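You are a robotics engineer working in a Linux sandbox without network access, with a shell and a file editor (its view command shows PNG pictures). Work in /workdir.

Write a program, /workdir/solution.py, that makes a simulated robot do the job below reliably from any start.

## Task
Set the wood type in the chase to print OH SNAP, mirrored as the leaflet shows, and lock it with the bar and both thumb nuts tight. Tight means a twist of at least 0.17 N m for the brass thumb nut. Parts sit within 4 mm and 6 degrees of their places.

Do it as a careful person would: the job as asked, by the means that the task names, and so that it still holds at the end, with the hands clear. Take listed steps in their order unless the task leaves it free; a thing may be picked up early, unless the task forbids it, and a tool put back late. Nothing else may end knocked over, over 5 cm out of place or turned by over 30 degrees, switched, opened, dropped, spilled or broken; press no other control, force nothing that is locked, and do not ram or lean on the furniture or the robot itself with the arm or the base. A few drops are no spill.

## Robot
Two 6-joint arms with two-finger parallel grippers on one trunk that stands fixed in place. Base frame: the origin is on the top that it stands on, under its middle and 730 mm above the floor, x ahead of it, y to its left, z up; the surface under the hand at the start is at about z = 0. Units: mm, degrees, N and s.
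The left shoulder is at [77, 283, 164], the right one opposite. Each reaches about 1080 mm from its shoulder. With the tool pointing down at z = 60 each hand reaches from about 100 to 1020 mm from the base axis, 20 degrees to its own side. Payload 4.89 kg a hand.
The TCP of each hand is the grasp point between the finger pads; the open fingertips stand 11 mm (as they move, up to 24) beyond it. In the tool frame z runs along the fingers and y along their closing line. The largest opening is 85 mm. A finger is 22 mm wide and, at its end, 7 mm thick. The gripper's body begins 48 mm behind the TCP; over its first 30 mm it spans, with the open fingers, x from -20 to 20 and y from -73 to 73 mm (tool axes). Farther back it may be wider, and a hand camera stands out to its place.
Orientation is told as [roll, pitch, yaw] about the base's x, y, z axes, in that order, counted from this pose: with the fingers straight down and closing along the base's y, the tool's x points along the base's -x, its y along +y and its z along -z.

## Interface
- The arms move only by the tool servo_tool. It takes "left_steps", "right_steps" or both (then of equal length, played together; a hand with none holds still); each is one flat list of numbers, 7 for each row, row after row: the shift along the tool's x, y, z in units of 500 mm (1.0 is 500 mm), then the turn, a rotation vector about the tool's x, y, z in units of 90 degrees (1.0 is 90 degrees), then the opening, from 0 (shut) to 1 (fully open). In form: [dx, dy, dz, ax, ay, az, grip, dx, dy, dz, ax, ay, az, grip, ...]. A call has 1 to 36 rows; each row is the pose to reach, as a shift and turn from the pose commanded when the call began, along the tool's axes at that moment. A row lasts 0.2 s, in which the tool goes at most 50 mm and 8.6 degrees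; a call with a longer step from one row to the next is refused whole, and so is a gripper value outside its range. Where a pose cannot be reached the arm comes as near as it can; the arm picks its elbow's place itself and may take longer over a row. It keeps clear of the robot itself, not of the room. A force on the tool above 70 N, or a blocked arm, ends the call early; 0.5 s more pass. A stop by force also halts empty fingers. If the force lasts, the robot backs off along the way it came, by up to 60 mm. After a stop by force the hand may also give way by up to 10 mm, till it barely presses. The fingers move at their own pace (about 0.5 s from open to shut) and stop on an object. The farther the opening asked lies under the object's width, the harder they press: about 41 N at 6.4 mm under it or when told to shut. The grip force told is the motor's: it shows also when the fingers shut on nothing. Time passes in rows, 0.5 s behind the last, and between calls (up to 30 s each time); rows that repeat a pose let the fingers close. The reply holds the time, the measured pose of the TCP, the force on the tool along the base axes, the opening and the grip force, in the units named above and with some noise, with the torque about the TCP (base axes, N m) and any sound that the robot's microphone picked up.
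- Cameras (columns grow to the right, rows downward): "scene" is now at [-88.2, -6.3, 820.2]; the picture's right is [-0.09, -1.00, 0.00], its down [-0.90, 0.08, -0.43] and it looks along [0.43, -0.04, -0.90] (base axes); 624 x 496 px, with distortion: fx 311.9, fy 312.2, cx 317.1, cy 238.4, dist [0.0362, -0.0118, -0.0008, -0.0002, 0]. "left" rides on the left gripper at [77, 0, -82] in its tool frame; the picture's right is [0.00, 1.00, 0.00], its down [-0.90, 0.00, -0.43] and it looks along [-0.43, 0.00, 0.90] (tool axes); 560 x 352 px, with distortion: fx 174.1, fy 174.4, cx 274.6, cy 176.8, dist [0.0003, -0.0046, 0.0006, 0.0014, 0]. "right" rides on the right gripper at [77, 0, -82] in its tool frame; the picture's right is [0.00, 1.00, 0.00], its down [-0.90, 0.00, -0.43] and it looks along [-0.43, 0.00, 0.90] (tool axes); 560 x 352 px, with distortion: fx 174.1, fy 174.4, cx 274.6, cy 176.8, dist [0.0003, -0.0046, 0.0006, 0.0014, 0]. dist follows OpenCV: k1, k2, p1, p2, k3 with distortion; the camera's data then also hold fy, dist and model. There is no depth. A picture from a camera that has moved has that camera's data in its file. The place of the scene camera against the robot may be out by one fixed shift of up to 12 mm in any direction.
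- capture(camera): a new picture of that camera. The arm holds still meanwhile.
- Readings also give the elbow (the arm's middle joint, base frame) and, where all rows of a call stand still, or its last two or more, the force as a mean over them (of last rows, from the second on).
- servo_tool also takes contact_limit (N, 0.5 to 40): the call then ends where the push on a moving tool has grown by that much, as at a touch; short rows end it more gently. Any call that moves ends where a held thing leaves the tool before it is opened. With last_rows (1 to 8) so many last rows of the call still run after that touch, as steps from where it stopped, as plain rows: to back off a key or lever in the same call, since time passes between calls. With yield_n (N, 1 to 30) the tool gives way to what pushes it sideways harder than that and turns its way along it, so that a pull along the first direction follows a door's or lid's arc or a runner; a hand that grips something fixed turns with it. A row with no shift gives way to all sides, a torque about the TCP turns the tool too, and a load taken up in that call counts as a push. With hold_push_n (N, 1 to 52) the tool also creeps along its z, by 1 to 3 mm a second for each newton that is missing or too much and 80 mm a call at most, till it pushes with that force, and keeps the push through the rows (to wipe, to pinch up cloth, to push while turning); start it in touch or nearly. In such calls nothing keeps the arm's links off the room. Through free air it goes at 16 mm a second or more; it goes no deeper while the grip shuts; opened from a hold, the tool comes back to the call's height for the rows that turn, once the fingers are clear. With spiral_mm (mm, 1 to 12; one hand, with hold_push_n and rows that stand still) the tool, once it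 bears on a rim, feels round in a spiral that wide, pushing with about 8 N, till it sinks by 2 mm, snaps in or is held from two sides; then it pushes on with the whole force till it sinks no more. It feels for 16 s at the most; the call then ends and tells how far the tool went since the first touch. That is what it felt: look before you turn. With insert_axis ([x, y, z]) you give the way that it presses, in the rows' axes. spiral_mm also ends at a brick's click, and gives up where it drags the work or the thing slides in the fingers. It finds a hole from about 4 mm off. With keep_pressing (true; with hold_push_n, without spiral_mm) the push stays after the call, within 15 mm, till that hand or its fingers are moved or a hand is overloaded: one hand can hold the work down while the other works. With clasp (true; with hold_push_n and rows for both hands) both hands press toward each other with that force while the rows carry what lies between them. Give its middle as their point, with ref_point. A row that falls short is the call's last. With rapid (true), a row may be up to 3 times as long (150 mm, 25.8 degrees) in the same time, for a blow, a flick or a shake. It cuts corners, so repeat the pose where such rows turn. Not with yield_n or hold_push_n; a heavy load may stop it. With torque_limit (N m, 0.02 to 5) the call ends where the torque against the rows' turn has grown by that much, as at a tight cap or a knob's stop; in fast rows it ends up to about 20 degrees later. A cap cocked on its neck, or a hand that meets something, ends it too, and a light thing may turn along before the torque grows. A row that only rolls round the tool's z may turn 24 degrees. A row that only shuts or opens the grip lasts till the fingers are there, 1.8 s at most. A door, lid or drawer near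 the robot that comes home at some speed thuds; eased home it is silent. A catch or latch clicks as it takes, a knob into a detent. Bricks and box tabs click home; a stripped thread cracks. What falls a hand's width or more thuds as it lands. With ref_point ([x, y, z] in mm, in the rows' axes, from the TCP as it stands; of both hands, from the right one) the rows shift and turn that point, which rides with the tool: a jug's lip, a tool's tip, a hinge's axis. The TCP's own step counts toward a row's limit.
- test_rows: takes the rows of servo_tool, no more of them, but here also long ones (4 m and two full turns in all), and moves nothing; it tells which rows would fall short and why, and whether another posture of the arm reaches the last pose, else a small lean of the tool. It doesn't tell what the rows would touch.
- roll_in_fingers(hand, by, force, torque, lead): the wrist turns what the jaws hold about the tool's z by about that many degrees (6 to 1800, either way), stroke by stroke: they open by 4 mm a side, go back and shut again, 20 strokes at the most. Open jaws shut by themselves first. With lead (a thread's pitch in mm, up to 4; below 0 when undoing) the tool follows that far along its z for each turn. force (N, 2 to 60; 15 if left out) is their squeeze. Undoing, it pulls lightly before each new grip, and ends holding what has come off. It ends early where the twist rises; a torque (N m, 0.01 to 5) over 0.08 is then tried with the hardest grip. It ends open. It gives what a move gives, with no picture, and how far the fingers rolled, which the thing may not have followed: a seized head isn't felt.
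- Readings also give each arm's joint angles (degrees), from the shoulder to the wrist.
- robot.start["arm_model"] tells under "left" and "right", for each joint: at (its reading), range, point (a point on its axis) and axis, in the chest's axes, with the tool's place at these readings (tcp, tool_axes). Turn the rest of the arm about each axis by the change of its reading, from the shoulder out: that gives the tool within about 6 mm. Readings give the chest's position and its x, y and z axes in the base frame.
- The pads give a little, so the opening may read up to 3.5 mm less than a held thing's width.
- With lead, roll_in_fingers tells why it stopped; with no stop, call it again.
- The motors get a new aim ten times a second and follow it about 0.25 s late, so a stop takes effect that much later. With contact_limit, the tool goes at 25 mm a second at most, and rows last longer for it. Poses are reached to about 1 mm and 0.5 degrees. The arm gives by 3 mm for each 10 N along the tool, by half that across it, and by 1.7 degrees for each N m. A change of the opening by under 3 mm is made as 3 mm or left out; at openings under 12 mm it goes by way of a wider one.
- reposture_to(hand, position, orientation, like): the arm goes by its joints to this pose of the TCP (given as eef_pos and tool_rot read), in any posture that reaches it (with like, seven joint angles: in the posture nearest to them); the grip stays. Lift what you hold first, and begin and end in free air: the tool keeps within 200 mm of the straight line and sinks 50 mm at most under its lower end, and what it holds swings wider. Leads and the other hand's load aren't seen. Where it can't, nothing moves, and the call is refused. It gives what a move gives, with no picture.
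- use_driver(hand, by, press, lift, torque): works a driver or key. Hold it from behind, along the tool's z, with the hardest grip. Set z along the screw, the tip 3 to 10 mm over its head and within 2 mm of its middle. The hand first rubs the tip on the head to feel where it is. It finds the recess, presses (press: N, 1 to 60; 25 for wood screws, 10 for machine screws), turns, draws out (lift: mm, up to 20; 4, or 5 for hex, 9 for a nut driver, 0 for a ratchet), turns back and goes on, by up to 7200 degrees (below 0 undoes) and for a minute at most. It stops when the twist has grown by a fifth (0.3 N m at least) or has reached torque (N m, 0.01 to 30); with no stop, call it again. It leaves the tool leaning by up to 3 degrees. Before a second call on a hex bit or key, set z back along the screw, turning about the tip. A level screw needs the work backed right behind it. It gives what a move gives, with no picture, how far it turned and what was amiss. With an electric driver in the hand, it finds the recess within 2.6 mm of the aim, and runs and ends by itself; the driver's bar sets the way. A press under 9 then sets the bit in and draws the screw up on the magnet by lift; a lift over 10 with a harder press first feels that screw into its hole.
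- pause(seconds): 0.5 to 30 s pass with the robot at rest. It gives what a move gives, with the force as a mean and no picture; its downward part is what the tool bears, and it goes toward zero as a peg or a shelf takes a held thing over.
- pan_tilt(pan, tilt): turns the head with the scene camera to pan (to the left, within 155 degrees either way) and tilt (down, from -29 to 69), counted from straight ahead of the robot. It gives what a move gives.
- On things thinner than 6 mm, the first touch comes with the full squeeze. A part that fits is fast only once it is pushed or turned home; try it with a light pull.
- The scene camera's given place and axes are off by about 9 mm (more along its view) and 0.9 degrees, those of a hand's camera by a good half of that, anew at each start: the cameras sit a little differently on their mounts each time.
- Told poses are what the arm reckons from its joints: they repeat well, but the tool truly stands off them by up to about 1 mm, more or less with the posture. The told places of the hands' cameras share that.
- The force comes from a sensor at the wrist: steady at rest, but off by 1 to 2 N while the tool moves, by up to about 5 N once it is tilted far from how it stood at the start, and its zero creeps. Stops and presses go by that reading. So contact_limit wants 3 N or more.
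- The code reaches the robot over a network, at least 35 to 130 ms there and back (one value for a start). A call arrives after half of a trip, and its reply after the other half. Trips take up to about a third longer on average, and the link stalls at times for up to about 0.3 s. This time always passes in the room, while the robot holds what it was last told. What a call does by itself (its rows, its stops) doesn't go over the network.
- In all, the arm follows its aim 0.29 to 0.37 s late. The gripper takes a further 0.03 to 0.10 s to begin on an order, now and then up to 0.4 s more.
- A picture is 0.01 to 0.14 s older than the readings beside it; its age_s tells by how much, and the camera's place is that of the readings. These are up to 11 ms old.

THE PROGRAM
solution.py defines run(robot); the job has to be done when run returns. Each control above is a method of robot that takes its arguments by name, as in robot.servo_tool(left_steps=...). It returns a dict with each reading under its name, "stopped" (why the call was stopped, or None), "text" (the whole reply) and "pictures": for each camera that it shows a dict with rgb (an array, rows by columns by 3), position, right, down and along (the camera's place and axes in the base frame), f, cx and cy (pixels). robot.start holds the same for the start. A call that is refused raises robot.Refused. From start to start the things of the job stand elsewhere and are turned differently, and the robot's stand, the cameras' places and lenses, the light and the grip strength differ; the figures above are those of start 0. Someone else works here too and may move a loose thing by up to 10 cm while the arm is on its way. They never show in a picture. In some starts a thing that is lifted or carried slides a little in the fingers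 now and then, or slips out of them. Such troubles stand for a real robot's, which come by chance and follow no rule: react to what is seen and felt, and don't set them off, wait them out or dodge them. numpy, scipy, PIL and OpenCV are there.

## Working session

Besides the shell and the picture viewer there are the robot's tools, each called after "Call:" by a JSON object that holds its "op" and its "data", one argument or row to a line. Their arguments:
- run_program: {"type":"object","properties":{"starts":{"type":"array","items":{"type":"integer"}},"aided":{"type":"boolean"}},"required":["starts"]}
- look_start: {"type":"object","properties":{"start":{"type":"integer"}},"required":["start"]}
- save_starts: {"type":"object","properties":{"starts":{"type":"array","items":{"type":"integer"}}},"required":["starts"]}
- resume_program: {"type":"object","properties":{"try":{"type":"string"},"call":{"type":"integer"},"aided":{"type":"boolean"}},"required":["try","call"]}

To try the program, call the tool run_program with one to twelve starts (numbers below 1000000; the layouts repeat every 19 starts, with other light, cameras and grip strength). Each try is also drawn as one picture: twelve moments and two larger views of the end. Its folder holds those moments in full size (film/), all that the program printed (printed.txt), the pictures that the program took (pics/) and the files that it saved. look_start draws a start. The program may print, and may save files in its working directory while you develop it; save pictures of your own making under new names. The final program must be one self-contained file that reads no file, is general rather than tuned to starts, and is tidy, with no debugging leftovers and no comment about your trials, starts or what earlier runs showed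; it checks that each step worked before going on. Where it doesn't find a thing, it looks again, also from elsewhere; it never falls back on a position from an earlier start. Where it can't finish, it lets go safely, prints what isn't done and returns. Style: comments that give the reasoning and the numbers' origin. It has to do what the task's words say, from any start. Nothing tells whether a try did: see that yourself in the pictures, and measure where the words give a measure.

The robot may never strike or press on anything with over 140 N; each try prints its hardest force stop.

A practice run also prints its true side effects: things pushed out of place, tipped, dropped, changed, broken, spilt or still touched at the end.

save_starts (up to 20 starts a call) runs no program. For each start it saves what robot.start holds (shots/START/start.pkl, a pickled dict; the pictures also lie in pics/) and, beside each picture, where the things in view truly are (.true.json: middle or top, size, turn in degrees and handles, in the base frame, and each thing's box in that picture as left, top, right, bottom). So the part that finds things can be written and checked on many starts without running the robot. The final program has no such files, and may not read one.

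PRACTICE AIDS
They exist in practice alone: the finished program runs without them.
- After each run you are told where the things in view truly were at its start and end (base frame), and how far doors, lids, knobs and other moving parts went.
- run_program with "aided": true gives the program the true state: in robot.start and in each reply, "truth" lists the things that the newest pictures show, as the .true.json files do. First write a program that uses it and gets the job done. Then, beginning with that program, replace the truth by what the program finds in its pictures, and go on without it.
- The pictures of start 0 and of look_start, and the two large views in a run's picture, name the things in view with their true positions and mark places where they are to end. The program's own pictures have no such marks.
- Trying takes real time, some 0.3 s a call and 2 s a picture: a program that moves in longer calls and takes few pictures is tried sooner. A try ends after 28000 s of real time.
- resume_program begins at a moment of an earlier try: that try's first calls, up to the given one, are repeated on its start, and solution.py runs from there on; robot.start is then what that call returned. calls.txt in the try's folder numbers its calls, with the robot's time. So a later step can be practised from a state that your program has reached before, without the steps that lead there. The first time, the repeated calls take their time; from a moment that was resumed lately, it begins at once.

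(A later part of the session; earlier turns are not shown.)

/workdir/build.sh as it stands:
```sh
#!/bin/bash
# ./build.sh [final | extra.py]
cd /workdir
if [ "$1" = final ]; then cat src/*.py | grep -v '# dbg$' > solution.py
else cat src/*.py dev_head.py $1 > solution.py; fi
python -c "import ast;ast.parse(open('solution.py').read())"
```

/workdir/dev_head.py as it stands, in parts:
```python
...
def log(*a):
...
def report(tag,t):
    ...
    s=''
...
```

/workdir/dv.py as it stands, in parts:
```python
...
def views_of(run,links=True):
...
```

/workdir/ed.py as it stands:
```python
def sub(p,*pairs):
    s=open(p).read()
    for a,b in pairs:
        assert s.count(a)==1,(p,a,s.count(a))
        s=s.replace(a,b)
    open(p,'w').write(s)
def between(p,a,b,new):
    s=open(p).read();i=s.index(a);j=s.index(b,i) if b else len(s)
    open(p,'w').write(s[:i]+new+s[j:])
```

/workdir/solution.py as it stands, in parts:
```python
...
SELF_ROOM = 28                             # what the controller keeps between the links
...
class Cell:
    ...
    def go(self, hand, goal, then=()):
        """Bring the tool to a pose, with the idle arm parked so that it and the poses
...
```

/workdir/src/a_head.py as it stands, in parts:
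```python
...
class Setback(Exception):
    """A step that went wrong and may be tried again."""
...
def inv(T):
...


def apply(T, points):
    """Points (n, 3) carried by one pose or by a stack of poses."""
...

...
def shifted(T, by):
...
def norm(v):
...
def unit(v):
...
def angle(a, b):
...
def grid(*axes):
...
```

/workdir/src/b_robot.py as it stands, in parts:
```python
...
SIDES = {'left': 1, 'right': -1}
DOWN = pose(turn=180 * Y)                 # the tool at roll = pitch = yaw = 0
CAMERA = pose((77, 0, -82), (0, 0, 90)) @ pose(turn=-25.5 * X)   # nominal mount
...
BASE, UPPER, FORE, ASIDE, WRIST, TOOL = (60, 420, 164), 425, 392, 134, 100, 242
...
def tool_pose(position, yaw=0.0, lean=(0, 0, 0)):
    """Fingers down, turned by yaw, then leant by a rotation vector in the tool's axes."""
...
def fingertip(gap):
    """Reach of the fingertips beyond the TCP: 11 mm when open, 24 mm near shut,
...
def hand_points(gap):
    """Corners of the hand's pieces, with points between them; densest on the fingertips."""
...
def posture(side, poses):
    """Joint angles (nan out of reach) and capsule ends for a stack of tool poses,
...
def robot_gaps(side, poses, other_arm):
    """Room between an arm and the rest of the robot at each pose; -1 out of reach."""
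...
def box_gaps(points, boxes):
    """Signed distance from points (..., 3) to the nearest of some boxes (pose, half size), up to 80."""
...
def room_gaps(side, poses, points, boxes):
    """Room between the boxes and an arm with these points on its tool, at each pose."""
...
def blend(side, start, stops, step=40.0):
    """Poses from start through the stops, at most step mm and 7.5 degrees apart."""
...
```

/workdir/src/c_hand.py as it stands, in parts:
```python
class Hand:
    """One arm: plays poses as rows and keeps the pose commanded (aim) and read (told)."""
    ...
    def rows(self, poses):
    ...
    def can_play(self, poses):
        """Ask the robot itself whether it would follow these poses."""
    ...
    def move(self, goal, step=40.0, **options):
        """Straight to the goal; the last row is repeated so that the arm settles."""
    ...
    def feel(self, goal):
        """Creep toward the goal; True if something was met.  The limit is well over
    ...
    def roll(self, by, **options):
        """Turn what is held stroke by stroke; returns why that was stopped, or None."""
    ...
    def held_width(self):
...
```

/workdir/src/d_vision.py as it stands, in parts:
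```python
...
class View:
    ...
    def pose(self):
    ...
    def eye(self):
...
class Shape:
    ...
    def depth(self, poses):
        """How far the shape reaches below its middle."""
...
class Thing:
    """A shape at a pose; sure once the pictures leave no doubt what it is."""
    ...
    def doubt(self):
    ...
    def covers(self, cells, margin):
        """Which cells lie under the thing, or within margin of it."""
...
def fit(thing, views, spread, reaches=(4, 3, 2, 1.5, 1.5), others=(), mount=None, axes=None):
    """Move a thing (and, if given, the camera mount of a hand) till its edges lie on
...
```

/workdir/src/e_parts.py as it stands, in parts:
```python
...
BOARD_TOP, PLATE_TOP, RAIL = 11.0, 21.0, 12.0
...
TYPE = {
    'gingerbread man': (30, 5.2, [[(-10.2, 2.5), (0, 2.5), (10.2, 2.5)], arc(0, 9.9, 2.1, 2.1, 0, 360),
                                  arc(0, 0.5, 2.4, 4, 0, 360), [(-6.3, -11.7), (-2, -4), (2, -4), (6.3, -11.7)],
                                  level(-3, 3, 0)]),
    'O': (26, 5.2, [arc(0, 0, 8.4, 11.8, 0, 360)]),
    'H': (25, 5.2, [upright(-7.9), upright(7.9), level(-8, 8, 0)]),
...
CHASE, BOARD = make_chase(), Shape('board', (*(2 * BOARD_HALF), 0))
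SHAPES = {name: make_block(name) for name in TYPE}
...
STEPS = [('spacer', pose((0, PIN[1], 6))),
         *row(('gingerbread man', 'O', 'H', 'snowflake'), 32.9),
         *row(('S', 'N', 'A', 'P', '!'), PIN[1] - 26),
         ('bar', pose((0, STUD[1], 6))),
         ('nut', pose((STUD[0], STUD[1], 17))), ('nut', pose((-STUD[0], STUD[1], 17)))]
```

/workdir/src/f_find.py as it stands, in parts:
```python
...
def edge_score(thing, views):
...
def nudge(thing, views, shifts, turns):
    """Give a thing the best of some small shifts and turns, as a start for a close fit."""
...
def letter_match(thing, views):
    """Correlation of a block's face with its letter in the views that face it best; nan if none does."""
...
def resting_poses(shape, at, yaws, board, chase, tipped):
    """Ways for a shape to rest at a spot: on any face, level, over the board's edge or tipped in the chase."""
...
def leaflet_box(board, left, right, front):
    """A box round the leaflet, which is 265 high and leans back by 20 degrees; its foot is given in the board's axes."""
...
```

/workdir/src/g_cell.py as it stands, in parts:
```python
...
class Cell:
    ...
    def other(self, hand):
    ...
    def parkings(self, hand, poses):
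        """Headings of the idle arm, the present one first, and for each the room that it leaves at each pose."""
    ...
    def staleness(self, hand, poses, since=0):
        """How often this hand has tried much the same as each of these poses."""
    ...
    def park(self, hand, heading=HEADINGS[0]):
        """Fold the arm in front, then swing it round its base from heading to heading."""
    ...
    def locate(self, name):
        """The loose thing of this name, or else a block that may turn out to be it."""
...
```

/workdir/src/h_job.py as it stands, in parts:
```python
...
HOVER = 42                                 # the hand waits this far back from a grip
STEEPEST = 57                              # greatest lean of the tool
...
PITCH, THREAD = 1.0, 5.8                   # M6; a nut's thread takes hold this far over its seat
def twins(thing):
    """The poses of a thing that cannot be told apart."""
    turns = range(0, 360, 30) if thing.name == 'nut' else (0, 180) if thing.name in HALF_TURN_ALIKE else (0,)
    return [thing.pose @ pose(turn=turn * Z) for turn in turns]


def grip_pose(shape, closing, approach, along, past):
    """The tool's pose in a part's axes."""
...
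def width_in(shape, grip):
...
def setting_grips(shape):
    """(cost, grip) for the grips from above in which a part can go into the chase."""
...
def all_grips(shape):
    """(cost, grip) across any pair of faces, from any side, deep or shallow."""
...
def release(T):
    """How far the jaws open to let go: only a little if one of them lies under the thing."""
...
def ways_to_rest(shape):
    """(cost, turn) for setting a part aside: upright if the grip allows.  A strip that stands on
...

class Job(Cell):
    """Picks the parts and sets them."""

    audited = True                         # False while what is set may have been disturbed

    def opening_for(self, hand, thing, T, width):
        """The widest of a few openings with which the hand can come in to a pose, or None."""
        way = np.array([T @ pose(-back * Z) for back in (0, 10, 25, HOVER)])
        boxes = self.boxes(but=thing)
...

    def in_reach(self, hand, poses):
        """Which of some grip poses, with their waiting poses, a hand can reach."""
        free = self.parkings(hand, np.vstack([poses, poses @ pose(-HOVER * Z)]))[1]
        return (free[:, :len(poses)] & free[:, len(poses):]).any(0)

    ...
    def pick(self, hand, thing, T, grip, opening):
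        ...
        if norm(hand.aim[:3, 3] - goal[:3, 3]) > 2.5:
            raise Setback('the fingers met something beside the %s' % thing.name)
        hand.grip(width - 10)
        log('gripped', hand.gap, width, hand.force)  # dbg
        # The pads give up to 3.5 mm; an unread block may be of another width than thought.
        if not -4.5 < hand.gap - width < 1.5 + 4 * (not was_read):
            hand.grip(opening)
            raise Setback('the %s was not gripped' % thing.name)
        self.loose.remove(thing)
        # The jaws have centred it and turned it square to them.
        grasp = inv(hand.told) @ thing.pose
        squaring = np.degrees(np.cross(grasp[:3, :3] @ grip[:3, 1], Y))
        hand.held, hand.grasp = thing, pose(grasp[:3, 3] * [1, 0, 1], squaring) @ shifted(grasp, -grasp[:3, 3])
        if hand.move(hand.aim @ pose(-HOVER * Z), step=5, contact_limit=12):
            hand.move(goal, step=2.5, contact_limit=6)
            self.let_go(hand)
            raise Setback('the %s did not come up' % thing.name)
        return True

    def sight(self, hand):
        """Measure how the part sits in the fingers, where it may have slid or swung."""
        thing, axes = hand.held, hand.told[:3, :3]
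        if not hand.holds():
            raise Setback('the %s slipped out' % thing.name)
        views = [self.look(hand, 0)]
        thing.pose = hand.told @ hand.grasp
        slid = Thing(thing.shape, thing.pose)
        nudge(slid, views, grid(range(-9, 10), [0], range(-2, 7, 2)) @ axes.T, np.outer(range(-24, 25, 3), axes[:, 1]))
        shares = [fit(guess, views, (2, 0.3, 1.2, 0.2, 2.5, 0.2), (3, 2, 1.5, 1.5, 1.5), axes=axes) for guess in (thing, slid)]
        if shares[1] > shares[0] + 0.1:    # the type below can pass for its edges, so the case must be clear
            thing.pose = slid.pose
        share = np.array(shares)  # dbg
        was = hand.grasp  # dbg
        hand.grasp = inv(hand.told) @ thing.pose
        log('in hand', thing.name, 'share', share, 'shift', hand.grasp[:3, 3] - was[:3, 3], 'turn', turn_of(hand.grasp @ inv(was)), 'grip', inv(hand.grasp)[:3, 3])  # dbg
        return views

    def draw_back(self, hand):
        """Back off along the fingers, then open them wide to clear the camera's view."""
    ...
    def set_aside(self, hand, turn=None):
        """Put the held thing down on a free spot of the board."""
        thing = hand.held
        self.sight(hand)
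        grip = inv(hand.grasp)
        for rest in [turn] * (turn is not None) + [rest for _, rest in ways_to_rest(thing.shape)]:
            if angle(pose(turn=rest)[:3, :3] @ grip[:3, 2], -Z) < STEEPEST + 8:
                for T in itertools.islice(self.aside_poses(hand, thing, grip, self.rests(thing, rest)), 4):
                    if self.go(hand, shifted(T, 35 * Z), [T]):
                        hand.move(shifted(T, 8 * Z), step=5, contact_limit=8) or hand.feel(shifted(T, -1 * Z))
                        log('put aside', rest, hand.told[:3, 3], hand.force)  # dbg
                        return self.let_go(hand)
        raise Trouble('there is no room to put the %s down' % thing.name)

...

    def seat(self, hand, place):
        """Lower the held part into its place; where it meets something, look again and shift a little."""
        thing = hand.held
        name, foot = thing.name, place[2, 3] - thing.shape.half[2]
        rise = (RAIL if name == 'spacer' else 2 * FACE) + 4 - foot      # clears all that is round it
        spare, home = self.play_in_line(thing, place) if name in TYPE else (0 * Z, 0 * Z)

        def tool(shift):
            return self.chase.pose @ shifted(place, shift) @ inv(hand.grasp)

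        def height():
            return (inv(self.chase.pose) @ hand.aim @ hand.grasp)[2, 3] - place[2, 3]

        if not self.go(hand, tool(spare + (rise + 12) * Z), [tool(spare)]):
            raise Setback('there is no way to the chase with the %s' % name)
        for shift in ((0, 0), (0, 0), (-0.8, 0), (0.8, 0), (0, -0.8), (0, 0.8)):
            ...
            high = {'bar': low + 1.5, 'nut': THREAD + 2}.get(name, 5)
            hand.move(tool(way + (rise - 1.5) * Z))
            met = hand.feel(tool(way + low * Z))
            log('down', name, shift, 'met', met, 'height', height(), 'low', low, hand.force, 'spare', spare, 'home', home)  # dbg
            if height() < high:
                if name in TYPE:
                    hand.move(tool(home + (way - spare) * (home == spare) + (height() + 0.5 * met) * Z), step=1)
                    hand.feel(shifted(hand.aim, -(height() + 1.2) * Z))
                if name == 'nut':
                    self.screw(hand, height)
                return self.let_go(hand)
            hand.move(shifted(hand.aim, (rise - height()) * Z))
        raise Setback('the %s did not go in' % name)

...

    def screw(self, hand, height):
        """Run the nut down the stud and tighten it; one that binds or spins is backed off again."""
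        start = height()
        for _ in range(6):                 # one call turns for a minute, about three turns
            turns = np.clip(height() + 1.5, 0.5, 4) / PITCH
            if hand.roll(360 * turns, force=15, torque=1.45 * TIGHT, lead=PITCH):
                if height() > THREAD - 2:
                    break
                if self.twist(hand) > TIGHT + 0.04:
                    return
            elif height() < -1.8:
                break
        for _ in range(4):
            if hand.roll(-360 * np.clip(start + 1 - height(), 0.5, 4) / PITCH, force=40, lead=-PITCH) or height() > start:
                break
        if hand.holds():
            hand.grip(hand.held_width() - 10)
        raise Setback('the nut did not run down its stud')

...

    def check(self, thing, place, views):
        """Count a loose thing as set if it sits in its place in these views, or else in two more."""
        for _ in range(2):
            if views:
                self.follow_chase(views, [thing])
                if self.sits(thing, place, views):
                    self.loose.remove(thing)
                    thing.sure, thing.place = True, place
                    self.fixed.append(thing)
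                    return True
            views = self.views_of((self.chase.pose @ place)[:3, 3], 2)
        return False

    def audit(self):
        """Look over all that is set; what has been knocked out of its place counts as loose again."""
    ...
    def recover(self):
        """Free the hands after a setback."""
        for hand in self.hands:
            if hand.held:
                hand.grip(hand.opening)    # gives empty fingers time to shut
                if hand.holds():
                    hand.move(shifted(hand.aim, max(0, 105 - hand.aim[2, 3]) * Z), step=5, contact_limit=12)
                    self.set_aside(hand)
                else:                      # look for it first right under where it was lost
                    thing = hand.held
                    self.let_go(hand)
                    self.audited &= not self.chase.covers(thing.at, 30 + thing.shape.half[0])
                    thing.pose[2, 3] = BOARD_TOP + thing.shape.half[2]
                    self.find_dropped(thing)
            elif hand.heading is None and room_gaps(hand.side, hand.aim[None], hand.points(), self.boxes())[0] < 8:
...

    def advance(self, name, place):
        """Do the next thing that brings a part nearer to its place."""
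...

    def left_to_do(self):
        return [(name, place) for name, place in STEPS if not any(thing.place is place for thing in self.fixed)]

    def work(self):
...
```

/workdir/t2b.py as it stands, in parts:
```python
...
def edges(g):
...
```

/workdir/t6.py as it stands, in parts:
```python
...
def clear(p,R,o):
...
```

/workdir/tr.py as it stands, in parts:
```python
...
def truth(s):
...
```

```bash
cd /workdir && python - <<'E'
from ed import *
f='src/h_job.py'
between(f,"    def in_reach(","    def sight(",'''    def reach(self, hand, poses):
        """The room that an arm has at each of some grip poses, and at its waiting pose."""
        rooms = self.parkings(hand, np.vstack([poses, poses @ pose(-HOVER * Z)]))[1]
        return np.minimum(rooms[:, :len(poses)], rooms[:, len(poses):]).max(0)

    def choices(self, poses, costs, hands):
        """Go through (hand, number of a pose), the cheapest first.  Tight, twisted and far reaches cost extra,
        and so does what was tried before, so that a failure is not repeated for ever."""
        ranked, known = [], len(self.tried)
        for hand in hands if len(poses) else ():
            room = self.reach(hand, poses)
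            total = (costs + 1.5 * (EASY_ROOM - room) + 30 * self.staleness(hand, poses) + 3 * (hand.heading is not None)
                     + np.abs(posture(hand.side, poses)[0][:, 5]) / 30 - SIDES[hand.side] * poses[:, 1, 3] / 20)
            ranked += [(total[k], hand, k) for k in np.nonzero(room > SELF_ROOM)[0]]
        for _, hand, k in sorted(ranked, key=lambda choice: choice[0]):
            if not self.staleness(hand, poses[k:k + 1], since=known)[0]:
                yield hand, k

    def pick_choices(self, thing, grips):
        """Go through (cost, pose of the thing, grip, ...), with a hand that can take it so and its opening."""
        poses = np.array([grip[1] @ grip[2] for grip in grips])
        for hand, k in self.choices(poses, np.array([grip[0] for grip in grips]), self.hands):
            opening = self.opening_for(hand, thing, poses[k], width_in(thing.shape, grips[k][2]))
            if opening:
                yield (hand, opening, *grips[k][1:])

    def rests(self, thing, turn):
        """Poses in which a thing, turned as asked, stands free on the board and is easy to take again."""
        boxes = self.boxes(but=thing)[2:]
        spots = apply(self.board.pose, grid(range(-340, 341, 20), range(-90, 111, 20), [12]))
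        spots = spots[np.argsort(norm(spots - thing.at) / 30 + awkwardness(spots, boxes))[:60:4]]
        rests = np.array([pose(spot, yaw * Z) @ pose(turn=turn) for spot in spots for yaw in range(0, 360, 30)])
        rests[:, 2, 3] = BOARD_TOP + thing.shape.depth(rests)
        rests = rests[box_gaps(apply(rests, thing.shape.edges[:, :3]), boxes).min(1) > 20]
        down = -pose(turn=turn)[2, :3]
        if thing.name in TYPE and abs(down[2]) < 0.5 and len(rests):
            # From its side it is stood up in a grip that slants at its letter.
            grips = [rests @ grip_pose(thing.shape, s * np.cross(down, Z), unit(down - Z), 0, 0) for s in (1, -1)]
            rests = rests[np.any([(self.reach(hand, T) >= EASY_ROOM) & (room_gaps(hand.side, T, hand_points(50), boxes) > 15)
                                  & (room_gaps(hand.side, T @ pose(-HOVER * Z), hand_points(50), boxes) > 15)
                                  for hand in self.hands for T in grips], 0)]
        return rests

    def aside_poses(self, hand, thing, grip, rests):
        """Tool poses in which a thing so gripped comes to one of these rests, which come best first."""
        boxes, width = self.boxes(but=thing), round(width_in(thing.shape, grip))
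        poses = rests @ grip
        for _, k in self.choices(poses, np.arange(len(poses)) / 5, [hand]):
            way = np.array([poses[k], shifted(poses[k], 35 * Z), poses[k] @ pose(-HOVER * Z)])
            hands = hand_points(width), hand_points(width + release(poses[k]))
            if min(room_gaps(hand.side, way, points, boxes[:2]).min() for points in hands) < -1:
                return                     # the hand would meet the board, here as anywhere
            if room_gaps(hand.side, way, hands[1], boxes[2:]).min() > 10:
                yield poses[k]

    def fetch(self, thing, place):
        """Take hold of a thing in a grip with which it can go straight to its place.  Returns the hand, or None."""
        goal = self.chase.pose @ place
        grips = [(cost, T, grip) for T in twins(thing) for cost, grip in setting_grips(thing.shape)
                 if thing.sure and angle(T[:3, 2], Z) < 45]
        for hand, opening, T, grip in itertools.islice(self.pick_choices(thing, grips), 6):
            if self.reach(hand, (goal @ grip)[None])[0] > SELF_ROOM and self.pick(hand, thing, T, grip, opening):
                return hand
        return None

    def bring_out(self, thing):
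        """Take a thing in whatever grip there is, and put it where it is easier to take."""
        grips = []
        for T, (cost, grip) in itertools.product(twins(thing)[:6 if thing.name == 'nut' else 1], all_grips(thing.shape)):
            if angle((T @ grip)[:3, 2], -Z) < STEEPEST and abs((T @ grip)[2, 1]) < 0.6:
                for rest_cost, turn in ways_to_rest(thing.shape):
                    leans = angle(np.array([T[:3], pose(turn=turn)[:3]]) @ grip[:, 2], -Z)
                    if leans[1] < STEEPEST:
                        grips.append((cost + rest_cost + (leans ** 2).sum() / 150, T, grip, turn))
        tries, rests = 0, functools.cache(lambda *turn: self.rests(thing, turn))
        for hand, opening, T, grip, turn in itertools.islice(self.pick_choices(thing, grips), 150):
            if next(self.aside_poses(hand, thing, grip, rests(*turn)), None) is not None:
                log('aside', thing.name, hand.side, turn, 'lean', angle((T @ grip)[:3, 2], -Z), 'grip', grip[:3, 1], grip[:3, 2], grip[:3, 3], 'opening', opening)  # dbg
                if self.pick(hand, thing, T, grip, opening):
                    self.lift(hand, hand.aim @ pose(-HOVER * Z))
                    return self.set_aside(hand, turn)
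                tries += 1
                if tries == 8:
                    break
        self.drag(thing)

    def drag(self, thing):
        """Where no grip fits, press the shut fingertips on a thing and draw it to a freer spot close by."""
        thing.doubt()
        boxes, height = self.boxes(but=thing), thing.shape.depth(thing.pose) * Z
        foot, outline = thing.at - height, apply(thing.pose, thing.shape.edges[:, :3])
        walls = [(T, half) for T, half in boxes if T[2, 3] + np.abs(T[2, :3]) @ half > foot[2] + 3]
        ways = np.array([length * pose(turn=turn * Z)[:3, 0] for turn, length in grid(range(0, 360, 15), (20, 40))])
        gaps = np.array([box_gaps(outline + t * ways[:, None], walls).min(1) for t in np.linspace(0, 1, 6)])
        ways = ways[(gaps.min(0) > np.minimum(gaps[0], 2) - 1) & (box_gaps(foot + ways, boxes) < 3)]
        leans = np.array([0 * X] + [lean * axis for lean in (-45, -25, 25, 45) for axis in (X, Y)]).repeat(12, 0)
        poses = np.array([tool_pose(thing.at + height, 30 * k, lean) for k, lean in enumerate(leans)]) @ pose(-fingertip(0) * Z)
        for way in ways[np.argsort(awkwardness(thing.at + ways, walls) + norm(ways) / 10)[:4]]:
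            for hand, k in self.choices(poses, norm(leans), self.hands):
                path = np.array([shifted(poses[k], 8 * Z * (k > 11) + t * way) for t in (0, 0.5, 1)])
                if room_gaps(hand.side, path, hand_points(0), boxes).min() < 1.5 or self.reach(hand, path).min() <= SELF_ROOM:
                    continue
                self.tried.append((hand, poses[k]))
                if self.go(hand, shifted(poses[k], HOVER * Z), path):
                    hand.grip(0)
                    hand.move(shifted(path[0], 8 * Z), step=5, contact_limit=6)
                    if hand.feel(shifted(poses[k], -5 * Z)):
                        hand.move(shifted(hand.aim, -1.5 * Z))          # the arm's give makes that 5 N
                        start = hand.aim
                        hand.move(shifted(start, way), step=3, contact_limit=8)
                        log('dragged', thing.name, way, (hand.aim - start)[:3, 3], hand.force)  # dbg
                        thing.pose = shifted(thing.pose, (hand.aim - start)[:3, 3] * [1, 1, 0])
                    hand.move(shifted(hand.aim, 20 * Z), step=5)
                    return self.draw_back(hand)
        raise Setback('no grip on the %s was found' % thing.name)

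    def pick(self, hand, thing, T, grip, opening):
        """Take a last look from just above, and grip.  False if the hand cannot get there."""
        self.tried.append((hand, T @ grip))
        if not (self.go(hand, T @ grip @ pose(-HOVER * Z), [T @ grip])
                and hand.can_play(blend(hand.side, hand.aim, [T @ grip], 10))):
            return False
        hand.grip(opening)
        views = [self.look(hand)]
        thing.pose = T
        nudge(thing, views, grid(range(-8, 9, 2), range(-8, 9, 2), [0]), np.outer((-6, -3, 0, 3, 6), Z))
        share = fit(thing, views, (3, 3, 0.5, 0.7, 0.7, 3), (3, 2, 1.5, 1.5), self.boxes(but=thing)[3:])
        thing.score = edge_score(thing, views)  # dbg
        thing.share, thing.match, thing.lead = share, letter_match(thing, views), 0  # dbg
        report('hover ' + hand.side, thing)  # dbg
        was_read = thing.sure
        thing.doubt()                      # till it is safely in the hand
        if share < 0.3 or edge_score(thing, views) < 5 or (was_read and letter_match(thing, views) < 0.5):
            thing.pose = T
            raise Setback('the %s is not where it was' % thing.name)
        goal, width = thing.pose @ grip, width_in(thing.shape, grip)
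        hand.move(goal @ pose(-22 * Z)) or hand.move(goal, step=2.5, contact_limit=6)
        if norm(hand.aim[:3, 3] - goal[:3, 3]) > 2.5:
            raise Setback('the fingers met something beside the %s' % thing.name)
        hand.grip(width - 10)
        log('gripped', hand.gap, width, hand.force)  # dbg
        # The pads give up to 3.5 mm; an unread block may be of another width than thought.
        if not -4.5 < hand.gap - width < 1.5 + 4 * (not was_read):
            hand.grip(opening)
            raise Setback('the %s was not gripped' % thing.name)
        self.loose.remove(thing)
        # The jaws have centred it and turned it square to them.
        grasp = inv(hand.told) @ thing.pose
        squaring = np.degrees(np.cross(grasp[:3, :3] @ grip[:3, 1], Y))
        hand.held, hand.grasp = thing, pose(grasp[:3, 3] * [1, 0, 1], squaring) @ shifted(grasp, -grasp[:3, 3])
        return True

    def lift(self, hand, goal):
        """Raise the held thing, unless it is caught: no part weighs 2 N, and 9 N tip the whole chase."""
        name, start = hand.held.name, hand.aim
        if hand.move(goal, step=5, contact_limit=6):
            hand.move(start, step=2.5, contact_limit=6)
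            self.let_go(hand)
            raise Setback('the %s did not come up' % name)

''')
sub(f,
("class Job(Cell):",'''def awkwardness(spots, boxes):
    """Grows near other things, and within 380 mm of an arm's foot, where the arm is in its own way."""
    cramped = sum(np.maximum(0, 380 - norm(spots - [BASE[0], s * BASE[1], 0])) for s in (1, -1))
    return cramped / 4 - box_gaps(spots, boxes)


class Job(Cell):'''),
("""                    if self.go(hand, shifted(T, 35 * Z), [T]):
""","""                    self.tried.append((hand, T))
                    if self.go(hand, shifted(T, 35 * Z), [T]):
"""),
("""    def seat(self, hand, place):
        \"\"\"Lower the held part into its place; where it meets something, look again and shift a little.\"\"\"
""","""    def height(self, hand, place):
        \"\"\"Of the held part over its place.\"\"\"
        return (inv(self.chase.pose) @ hand.aim @ hand.grasp)[2, 3] - place[2, 3]

    def seat(self, hand, place):
        \"\"\"Lower the held part into its place; where it meets something, look again and shift a little.\"\"\"
"""),
("""
        def height():
            return (inv(self.chase.pose) @ hand.aim @ hand.grasp)[2, 3] - place[2, 3]

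""","""
        height = functools.partial(self.height, hand, place)
        self.lift(hand, hand.aim @ pose(-HOVER * Z))
"""),
("""                if name == 'nut':
                    self.screw(hand, height)
                return self.let_go(hand)
""","""                return
"""),
("""    def screw(self, hand, height):
        \"\"\"Run the nut down the stud and tighten it; one that binds or spins is backed off again.\"\"\"
        start = height()
""","""    def screw(self, hand, place):
        \"\"\"Run the nut down the stud and tighten it; one that binds or spins is backed off again.\"\"\"
        height = functools.partial(self.height, hand, place)
"""),
("""            if hand.roll(-360 * np.clip(start + 1 - height(), 0.5, 4) / PITCH, force=40, lead=-PITCH) or height() > start:
""","""            if hand.roll(-360 * np.clip(THREAD + 1 - height(), 0.5, 4) / PITCH, force=40, lead=-PITCH) or height() > THREAD:
"""),
("""                    self.loose.remove(thing)
                    thing.sure, thing.place = True, place
                    self.fixed.append(thing)
                    return True
""","""                    self.count_as_set(thing, place)
                    return True
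"""),
("""    def check(self, thing, place, views):""","""    def count_as_set(self, thing, place):
        self.loose.remove(thing)
        self.fixed.append(thing)
        thing.sure, thing.place = True, place

    def check(self, thing, place, views):"""),
("""                    hand.move(shifted(hand.aim, max(0, 105 - hand.aim[2, 3]) * Z), step=5, contact_limit=12)
""","""                    self.lift(hand, shifted(hand.aim, max(0, 105 - hand.aim[2, 3]) * Z))
"""))
between(f,"    def advance(","    def left_to_do(",'''    def on_stud(self, thing, place):
        """Whether a thing is a nut that has got as far as the thread of this place's stud."""
        off = thing.at - (self.chase.pose @ place)[:3, 3]
        return thing.name == 'nut' and norm(off[:2]) < 4 and off[2] < THREAD + 2

    def lock(self, hand, place):
        """Tighten the held nut.  That it stands the twist at its seat's height proves more than a picture could."""
        nut = hand.held
        self.screw(hand, place)
        self.let_go(hand)
        self.count_as_set(nut, place)

    def advance(self, name, place):
        """Do the next thing that brings a part nearer to its place."""
        thing = self.locate(name)
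        strays = [other for other in [thing] + self.loose
                  if self.chase.covers(other.at, 0) and (other.sure or other.score > 30)]
        begun = [other for other in strays if self.on_stud(other, place)]
        if begun:                          # pulling at it would lift the chase, so go on with it
            nut, seat = begun[0], self.chase.pose @ place
            nut.pose, nut.sure = shifted(seat, (nut.at - seat[:3, 3]) * Z), True
            hand = self.fetch(nut, place)
            if hand:
                self.lock(hand, place)
        elif strays:                       # what lies in the chase but not in its place has to come out first
            self.audited = False
            if strays[0] is not thing or name == 'nut' or not self.check(thing, place, []):
                self.bring_out(max(strays, key=lambda stray: stray.at[2]))
        elif not self.audited:
            self.audit()
        else:
            hand = self.fetch(thing, place)
            if hand is None:
                return self.bring_out(thing)
            self.seat(hand, place)
            if name == 'nut':
                self.lock(hand, place)
            else:
                self.let_go(hand)
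                if not self.check(thing, place, [self.look(hand)]):
                    raise Setback('the %s does not sit in its place' % name)
            # All the type is proofed once more before it is locked, and again at the end.
            self.audited = name != '!' and bool(self.left_to_do())

''')
E
cat > sim.py <<'E'
# planning-only harness: exact arms, no pictures
from dv import *
from tr import truth
import dv
class Ref(Exception): pass
class Fake:
    Refused=Ref
    def __init__(s,noise): s.T={'left':tool_pose((380,286,380)),'right':tool_pose((380,-286,380))};s.g={'left':85,'right':85};s.n=0;s.t=0;s.start=s.read();s.noise=noise
    def read(s,stopped=None):
        r={'stopped':stopped}
        for k,T in s.T.items():
            r.update({k+'_eef_pos':T[:3,3].copy(),k+'_tool_rot':Rotation.from_matrix((T@DOWN)[:3,:3]).as_euler('xyz',degrees=True),k+'_finger_gap':s.g[k],k+'_force':[0,0,0],k+'_torque':[0,0,0]})
        return r
    def poses(s,kw):
        k=[a for a in kw if a.endswith('_steps')][0];rows=np.reshape(kw[k],(-1,7));k=k[:-6]
        return k,np.array([s.T[k]@pose(r[:3]*500,r[3:6]*90) for r in rows]),rows[-1,6]*85
    def bad(s,k,P):
        o='left' if k=='right' else 'right'
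        g=robot_gaps(k,P,posture(o,s.T[o][None])[1][0])[0]
        return g<26+s.noise*np.sin(P[:,0,3]/70+P[:,1,3]/90+3*P[:,0,0]+2*P[:,0,2])
    def test_rows(s,**kw):
        k,P,_=s.poses(kw);s.n+=1
        return {'text':'fall short (' if s.bad(k,P).any() else 'ok'}
    def servo_tool(s,**kw):
        k,P,g=s.poses(kw);s.n+=1;s.t+=0.2*len(P)+0.5;b=s.bad(k,P)
        if b.any():
            if b.argmax(): s.T[k]=P[b.argmax()-1]
            return s.read()
        s.T[k]=P[-1];s.g[k]=max(g,s.job.width(k,g));return s.read()
class Sim(Job):
    wid=None
    def width(s,k,g):
        h=[h for h in s.hands if h.side==k][0]
        return h.held_width() if h.held else (s.wid if s.wid and abs(g-(s.wid-10))<0.1 else 0)
    def look(s,hand,margin=4): return 1
    def sight(s,hand): return []
    def follow_chase(s,*a): pass
    def screw(s,*a): pass
    def pick(s,hand,thing,T,grip,o): s.wid=width_in(thing.shape,grip);r=Job.pick(s,hand,thing,T,grip,o);s.wid=None;s.notes+=['P' if r else 'x'];return r
    def drag(s,t): s.notes+=['drag'];Job.drag(s,t)
    def sits(s,t,place,v):
        ok=norm(t.at-(s.chase.pose@place)[:3,3])<4 and abs(t.pose[2,2])>0.99
        if ok: t.pose=s.chase.pose@place
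        return ok
    def inspect(s,t):
        v=[s.views_of(t.at,2)]
        if len(v[0])<2: s.notes+=['noview']
        t.sure=t.inspected=True
    def next_view(s,at,views,facing):
        r=Job.next_view(s,at,views,facing)
        if r:
            h=[h for h in s.hands if h.heading is None][0];return type('V',(),{'eye':(h.aim@CAMERA)[:3,3]})
    def survey(s,first=False): s.notes+=['survey']
    def wake(s):
        for h in s.hands: s.park(h)
    def let_go(s,hand):
        t=hand.held;Job.let_go(s,hand)
        if not s.chase.covers(t.at,0):
            up=t.pose[:3,:3]@np.eye(3)[np.abs(t.pose[2,:3]).argmax()];up*=np.sign(up[2]);t.pose=pose(t.at,unit(np.cross(up,Z))*angle(up,Z))@shifted(t.pose,-t.at);t.pose[2,3]=11+t.shape.depth(t.pose)
for n,v in dict(nudge=None,fit=1,edge_score=100,letter_match=1,report=None,mark=None).items(): setattr(dv,n,(lambda v:lambda *a,**k:v)(v))
_feel=Hand.feel
Hand.feel=lambda h,g:(_feel(h,g),h.gap<1)[1]
LOG=[];dv.log=lambda *a:LOG.append(' '.join(('%.1f'%x if isinstance(x,float) else str(x)) for x in a))
def rest_at(job,shape,xy,rng,lying=0.25,tilt=None):
    at=np.r_[xy,20.];P=resting_poses(shape,at,[rng.uniform(0,360)],job.board,job.chase,False)
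    faces=6 if shape.name in TYPE else 2;face=rng.integers(1,faces) if rng.random()<lying and shape.name!='nut' else 0
    ok=[T for T in P[face::faces] if -1.5<box_gaps(apply(T,shape.edges[:,:3]),job.boxes()[:3]).min()<1.5 and box_gaps(apply(T,shape.edges[:,:3]),job.boxes()[2:]).min()>2]
    ok=[T for T in ok if abs(T[2,:3]).max()<0.999 or box_gaps((T[:3,3]-shape.depth(T)*Z)[None],job.boxes()[:3])[0]<1]
    return Thing(shape,ok[-1]) if ok else None
def make(layout,rng,noise=14):
    r=Fake(noise);job=r.job=Sim(r);job.notes=[];tr=truth(layout)
    c=([t['centre'] for t in tr if 'chase' in t['name']]+[[370,-80]])[0];l=[t['centre'] for t in tr if 'greeting' in t['name']][0]
    job.chase=Thing(CHASE,pose((c[0],c[1],21),-90*Z));job.board=Thing(BOARD,pose((c[0]-25,c[1],11),-90*Z))
    job.leaflet=leaflet_box(job.board,c[1]-l[1]-210,c[1]-l[1]+210,l[0]-96-c[0]+25);job.surveyed=True
    return r,job,tr
def solve(job):
    for t in job.loose: t.sure=t.inspected=True;t.score=100
    try: job.work();return 'ok'
    except Trouble as e: return 'TROUBLE %s'%e
E
cat > t35.py <<'E'
from sim import *
import io
# each part alone, at random places incl. near bases, among the other parts
for seed in range(int(sys.argv[1]),int(sys.argv[2])):
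    rng=np.random.default_rng(seed);r,job,tr=make(seed%19,rng);t0=time.time();LOG.clear()
    for name in ['bar','spacer',*TYPE,'nut','nut']:
        while True:
            xy=apply(job.board.pose,np.array([[rng.uniform(-440,440),rng.uniform(-230,150),0]]))[0,:2]
            if min(norm(xy-[60,420]),norm(xy-[60,-420]))<135 or norm(xy)<105 or job.chase.covers(np.r_[xy,0],10): continue
            t=rest_at(job,SHAPES[name],xy,rng)
            if t is None: continue
            o=apply(t.pose,t.shape.edges[:,:2+1])[:,:2]
            if min(norm(o-[60,420]).min(),norm(o-[60,-420]).min())>100 and norm(o).min()>70: job.loose.append(t);break
    first={id(t):t.pose.copy() for t in job.loose};adv=job.advance;rec=collections.defaultdict(list)
    def advance(name,place):
        job.notes=rec[name];return adv(name,place)
    job.advance=advance
    with contextlib.redirect_stdout(io.StringIO()) as out: res=solve(job)
    print(seed,res,'calls',r.n,'t %d cpu %d'%(r.t,time.time()-t0),{k[:4]:''.join(x[0] if x in 'Px' else '<%s>'%x for x in v) for k,v in rec.items() if v!=['P'] and v!=['P','P']},set(out.getvalue().split('\n'))-{''},flush=True)
    if res!='ok':
        n=job.left_to_do()[0][0];print('   ',[(first[id(t)][:3,3].round(),t.at.round(),t.pose[2,:3].round(1)) for t in job.loose if t.name==n]);open('v/log%d.txt'%seed,'w').write('\n'.join(LOG))
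E
timeout 550 python t35.py 0 2
```

```text
0 TROUBLE the bar could not be set calls 741 t 1206 cpu 35 {'ging': 'PPP', 'H': 'PPP', 'N': 'PPP', 'bar': 'PPPPPPPPPPPPP'} {'Trying again: the bar does not sit in its place'}
    [(array([ 218., -151.,   62.]), array([355., 170.,  17.]), array([0., 0., 1.]))]
1 TROUBLE the bar could not be set calls 648 t 1020 cpu 26 {'bar': 'PPPPPPPPPPPPP'} {'Trying again: the bar does not sit in its place'}
    [(array([125.,  26.,   6.]), array([435., 310.,  17.]), array([-0.,  0.,  1.]))]
```

```bash
cd /workdir && python - <<'E'
from ed import *
sub('sim.py',("ok=norm(t.at-(s.chase.pose@place)[:3,3])<4 and","ok=norm((t.at-(s.chase.pose@place)[:3,3])*[1,1,0.2])<4 and"))
E
(timeout 560 python t35.py 0 12 > v/o1.txt 2>&1 &); timeout 560 python t35.py 12 24 > v/o2.txt 2>&1; sleep 5; cat v/o1.txt v/o2.txt | cut -c1-260
```

```text
0 ok calls 445 t 740 cpu 15 {'ging': 'PPP', 'H': 'PPP', 'N': 'PPP'} set()
1 ok calls 352 t 565 cpu 6 {} set()
2 TROUBLE the bar could not be set calls 714 t 1151 cpu 35 {'ging': 'PPP', 'bar': 'PPPPPPPPPPPPPPPPPPP'} set()
    [(array([228., 230.,  22.]), array([455., 300.,  17.]), array([-0., -0., -1.]))]
3 TROUBLE the spacer could not be set calls 388 t 579 cpu 24 {'spac': 'PPPPPPPPPPPPPPPPPPPP'} set()
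    [(array([280., 277.,  20.]), array([435., 140.,  17.]), array([ 0.,  0., -1.]))]
4 TROUBLE the spacer could not be set calls 404 t 645 cpu 30 {'spac': 'PPPPPPPPPPPPPPPPPPPP'} set()
    [(array([208., -74.,  20.]), array([ 385., -200.,   17.]), array([ 0.,  0., -1.]))]
5 ok calls 448 t 713 cpu 14 {'spac': 'PPP', 'ging': 'PPP', 'N': 'PPP'} set()
6 ok calls 399 t 645 cpu 10 {'H': 'PPP', 'A': 'PPP'} set()
7 ok calls 364 t 597 cpu 7 {'O': 'PPP', 'A': 'PPP'} set()
8 ok calls 419 t 682 cpu 12 {'O': 'PPP', 'H': 'PPP', '!': 'PPP'} set()
9 ok calls 372 t 586 cpu 8 {'N': 'PPP'} set()
10 TROUBLE the bar could not be set calls 669 t 1073 cpu 29 {'bar': 'PPPPPPPPPPPPPPPPPPP'} set()
12 TROUBLE the spacer could not be set calls 388 t 604 cpu 35 {'spac': 'PPPPPPPPPPPPPPPPPPPP'} set()
    [(array([203., 102.,  20.]), array([315., 170.,  17.]), array([ 0., -0., -1.]))]
13 ok calls 301 t 496 cpu 5 {} set()
14 ok calls 323 t 523 cpu 4 {} set()
15 ok calls 297 t 481 cpu 4 {} set()
16 ok calls 300 t 490 cpu 5 {'!': '<drag><drag>P'} {'Trying again: the arm was stopped on its way'}
17 ok calls 396 t 634 cpu 9 {'S': 'PPP'} set()
18 TROUBLE the spacer could not be set calls 397 t 627 cpu 24 {'spac': 'PPPPPPPPPPPPPPPPPPPP'} set()
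    [(array([ 334., -207.,   20.]), array([ 455., -360.,   17.]), array([ 0., -0., -1.]))]
19 TROUBLE the bar could not be set calls 806 t 1296 cpu 41 {'ging': 'PPP', 'S': '<drag>PPP', 'A': 'PPP', 'bar': 'PPPPPPPPPPPPPPPPPPP'} set()
    [(array([467.,  40.,  22.]), array([315., 210.,  17.]), array([-0.,  0., -1.]))]
20 ok calls 352 t 572 cpu 6 {'S': 'PPP'} set()
21 TROUBLE the bar could not be set calls 672 t 1069 cpu 31 {'P': 'PPP', 'bar': 'PPPPPPPPPPPPPPPPPPP'} set()
    [(array([ 345., -227.,   22.]), array([ 455., -280.,   17.]), array([-0., -0., -1.]))]
22 TROUBLE the spacer could not be set calls 422 t 649 cpu 29 {'spac': 'PPPPPPPPPPPPPPPPPPPP'} set()
    [(array([326., 315.,  29.]), array([275., 140.,  17.]), array([-0.,  0., -1.]))]
23 ok calls 373 t 615 cpu 8 {'S': 'PPP', 'N': 'PPP'} set()
```

```bash
cd /workdir && python - <<'E'
from ed import *
sub('src/h_job.py',("""    return [thing.pose @ pose(turn=turn * Z) for turn in turns]
""","""    T = thing.pose @ pose(turn=180 * X * (thing.name not in TYPE and thing.pose[2, 2] < 0))     # either face may be up
    return [T @ pose(turn=turn * Z) for turn in turns]
"""))
sub('t35.py',("    if res!='ok':\n","    open('v/log%d.txt'%seed,'w').write('\\n'.join(LOG))\n    if res!='ok':\n"))
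E
(timeout 560 python t35.py 24 60 > v/o1.txt 2>&1 &); timeout 560 python t35.py 16 17; timeout 500 python t35.py 60 95 > v/o2.txt 2>&1; sleep 15; cat v/o1.txt v/o2.txt | grep -c ok;  cat v/o1.txt v/o2.txt | grep "TROUBLE\|drag\|x\|Trying\|PPPP\|noview\|array" | cut -c1-260; grep -B3 -A3 "stop\|drag" v/log16.txt | cut -c1-200
```

```text
16 ok calls 300 t 490 cpu 5 {'!': '<drag><drag>P'} {'Trying again: the arm was stopped on its way'}
70
25 ok calls 441 t 679 cpu 11 {'S': 'xPP'} set()
28 ok calls 432 t 695 cpu 13 {'ging': 'PPP', 'H': 'PPP', 'N': 'xPPP'} set()
39 ok calls 453 t 678 cpu 12 {'A': 'xxxxPP', 'bar': '<drag><drag>PP'} set()
42 ok calls 418 t 694 cpu 10 {'A': 'xxxxPPPP'} set()
43 ok calls 346 t 521 cpu 4 {'ging': 'xPP'} set()
44 TROUBLE the spacer could not be set calls 296 t 501 cpu 40 {'spac': '<drag><drag><drag><drag><drag><drag><drag><drag><drag><drag><drag><drag><drag><drag><drag><drag><drag><drag><drag><drag>'} set()
    [(array([ 221., -380.,   21.]), array([ 326., -439.,   21.]), array([-0.2,  0.5,  0.8]))]
56 ok calls 337 t 489 cpu 5 {'bar': 'xx<drag>P'} set()
57 ok calls 323 t 477 cpu 3 {'spac': 'xP'} set()
60 ok calls 424 t 656 cpu 17 {'snow': 'xPPP', '!': 'PPP'} set()
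63 ok calls 349 t 537 cpu 6 {'ging': 'xPP'} set()
65 ok calls 564 t 926 cpu 23 {'H': '<drag>PPP', 'snow': 'PPP', 'S': 'PPP', 'A': 'PPP', 'P': 'PPP'} set()
70 ok calls 450 t 686 cpu 11 {'H': 'xPP', 'snow': 'PPP'} set()
74 ok calls 391 t 638 cpu 9 {'O': 'PPP', 'S': 'xP', 'P': 'PPP', '!': '<drag>P'} set()
81 ok calls 445 t 688 cpu 13 {'ging': 'PPP', 'O': 'PPP', 'N': 'PPP', 'bar': 'xP'} set()
88 ok calls 365 t 557 cpu 8 {'spac': 'xP', 'snow': 'PPP'} set()
92 ok calls 402 t 657 cpu 17 {'ging': '<drag>PPP', 'A': 'PPP', 'nut': '<drag>PP'} set()
down A (0, 0) met False height 1.2 low 1.2 [0 0 0] spare [-1.8 -1.2  0. ] home [0.  0.3 0. ]
gripped 34.0 34.0 [0 0 0]
down P (0, 0) met False height 1.2 low 1.2 [0 0 0] spare [-1.8 -1.2  0. ] home [0.  0.3 0. ]
stop left None [132.88 180.45  70.56] [0 0 0] [189.96 -15.89 159.83]
SETBACK the arm was stopped on its way
dragged ! [-28.28 -28.28   0.  ] [-28.28 -28.28   0.  ] [0 0 0]
gripped 34.0 34.0 [0 0 0]
down ! (0, 0) met False height 1.2 low 1.2 [0 0 0] spare [ 0.  -1.2  0. ] home [0.  0.3 0. ]
gripped 22.0 22.0 [0 0 0]
```

```bash
cd /workdir && cat > t36.py <<'E'
from sim import *
import io
# the current part dropped somewhere on the chase
for seed in range(int(sys.argv[1]),int(sys.argv[2])):
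    rng=np.random.default_rng(seed);r,job,tr=make(seed%19,rng);t0=time.time();LOG.clear()
    k=[0,1,2,3,4,5,6,7,8,9,10,11,12,11,12][seed%15]
    for name,place in STEPS[:k]:
        t=Thing(SHAPES[name],job.chase.pose@place);t.sure=True;t.place=place;job.fixed.append(t)
    name=STEPS[k][0];shape=SHAPES[name];long=shape.half[0]>30
    while True:
        at=apply(job.chase.pose,np.array([[rng.uniform(-115,115),rng.uniform(-75,75),10]]))[0]
        P=resting_poses(shape,at,[rng.uniform(-25,25)-90 if long or rng.random()<.6 else rng.uniform(0,360)],job.board,job.chase,True);T=P[rng.integers(len(P))]
        if abs(T[2,2])<0.7 and rng.random()<0.8: continue
        pts=apply(T,np.vstack([shape.edges[:,:3],grid(*[np.linspace(-h,h,int(h/2)+2) for h in shape.half*(0.7 if name=='nut' else 1,0.7 if name=='nut' else 1,1)])]))
        g=box_gaps(pts,job.boxes())
        if g.min()<-0.7 or (g<0.8).sum()<3: continue
        if cv2.pointPolygonTest(cv2.convexHull(pts[g<0.8,:2].astype('f4')),tuple(T[:2,3]),True)<1: continue
        break
    t=Thing(shape,T);job.loose.append(t);job.left_to_do=lambda:[s for s in STEPS[:k+1] if not any(t.place is s[1] for t in job.fixed)]
    job.audit=lambda:setattr(job,'audited',True)
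    with contextlib.redirect_stdout(io.StringIO()) as out: res=solve(job)
    print(seed,res,name[:5],(inv(job.chase.pose)@T)[:3,3].round(),T[2,:3].round(1),'cpu %d'%(time.time()-t0),''.join(x[0] if x in 'Px' else '<%s>'%x for x in job.notes[:8]),set(out.getvalue().split('\n'))-{''},flush=True)
    open('v/log%d.txt'%seed,'w').write('\n'.join(LOG))
E
(timeout 560 python t36.py 0 90 > v/o1.txt 2>&1 &); timeout 560 python t36.py 90 180 > v/o2.txt 2>&1; sleep 5; cat v/o1.txt v/o2.txt | grep -c ok;  cat v/o1.txt v/o2.txt | grep "TROUBLE\|drag\|Trying\|PPPP\|noview\|Error" | cut -c1-200
```

```text
180
17 ok O [-44. -27.  12.] [ 0.  0. -1.] cpu 4 <survey>PPPP set()
58 ok nut [-83. -29.  12.] [-0.5  0.8 -0. ] cpu 9 <survey><drag>PP set()
117 ok nut [ 83. -28.  12.] [0. 1. 0.] cpu 9 <survey><drag>PP set()
177 ok nut [ 55. -51.  17.] [0. 0. 1.] cpu 6 <survey><drag>PP set()
```

```bash
cd /workdir && ./build.sh
```

```text
(no output)
```

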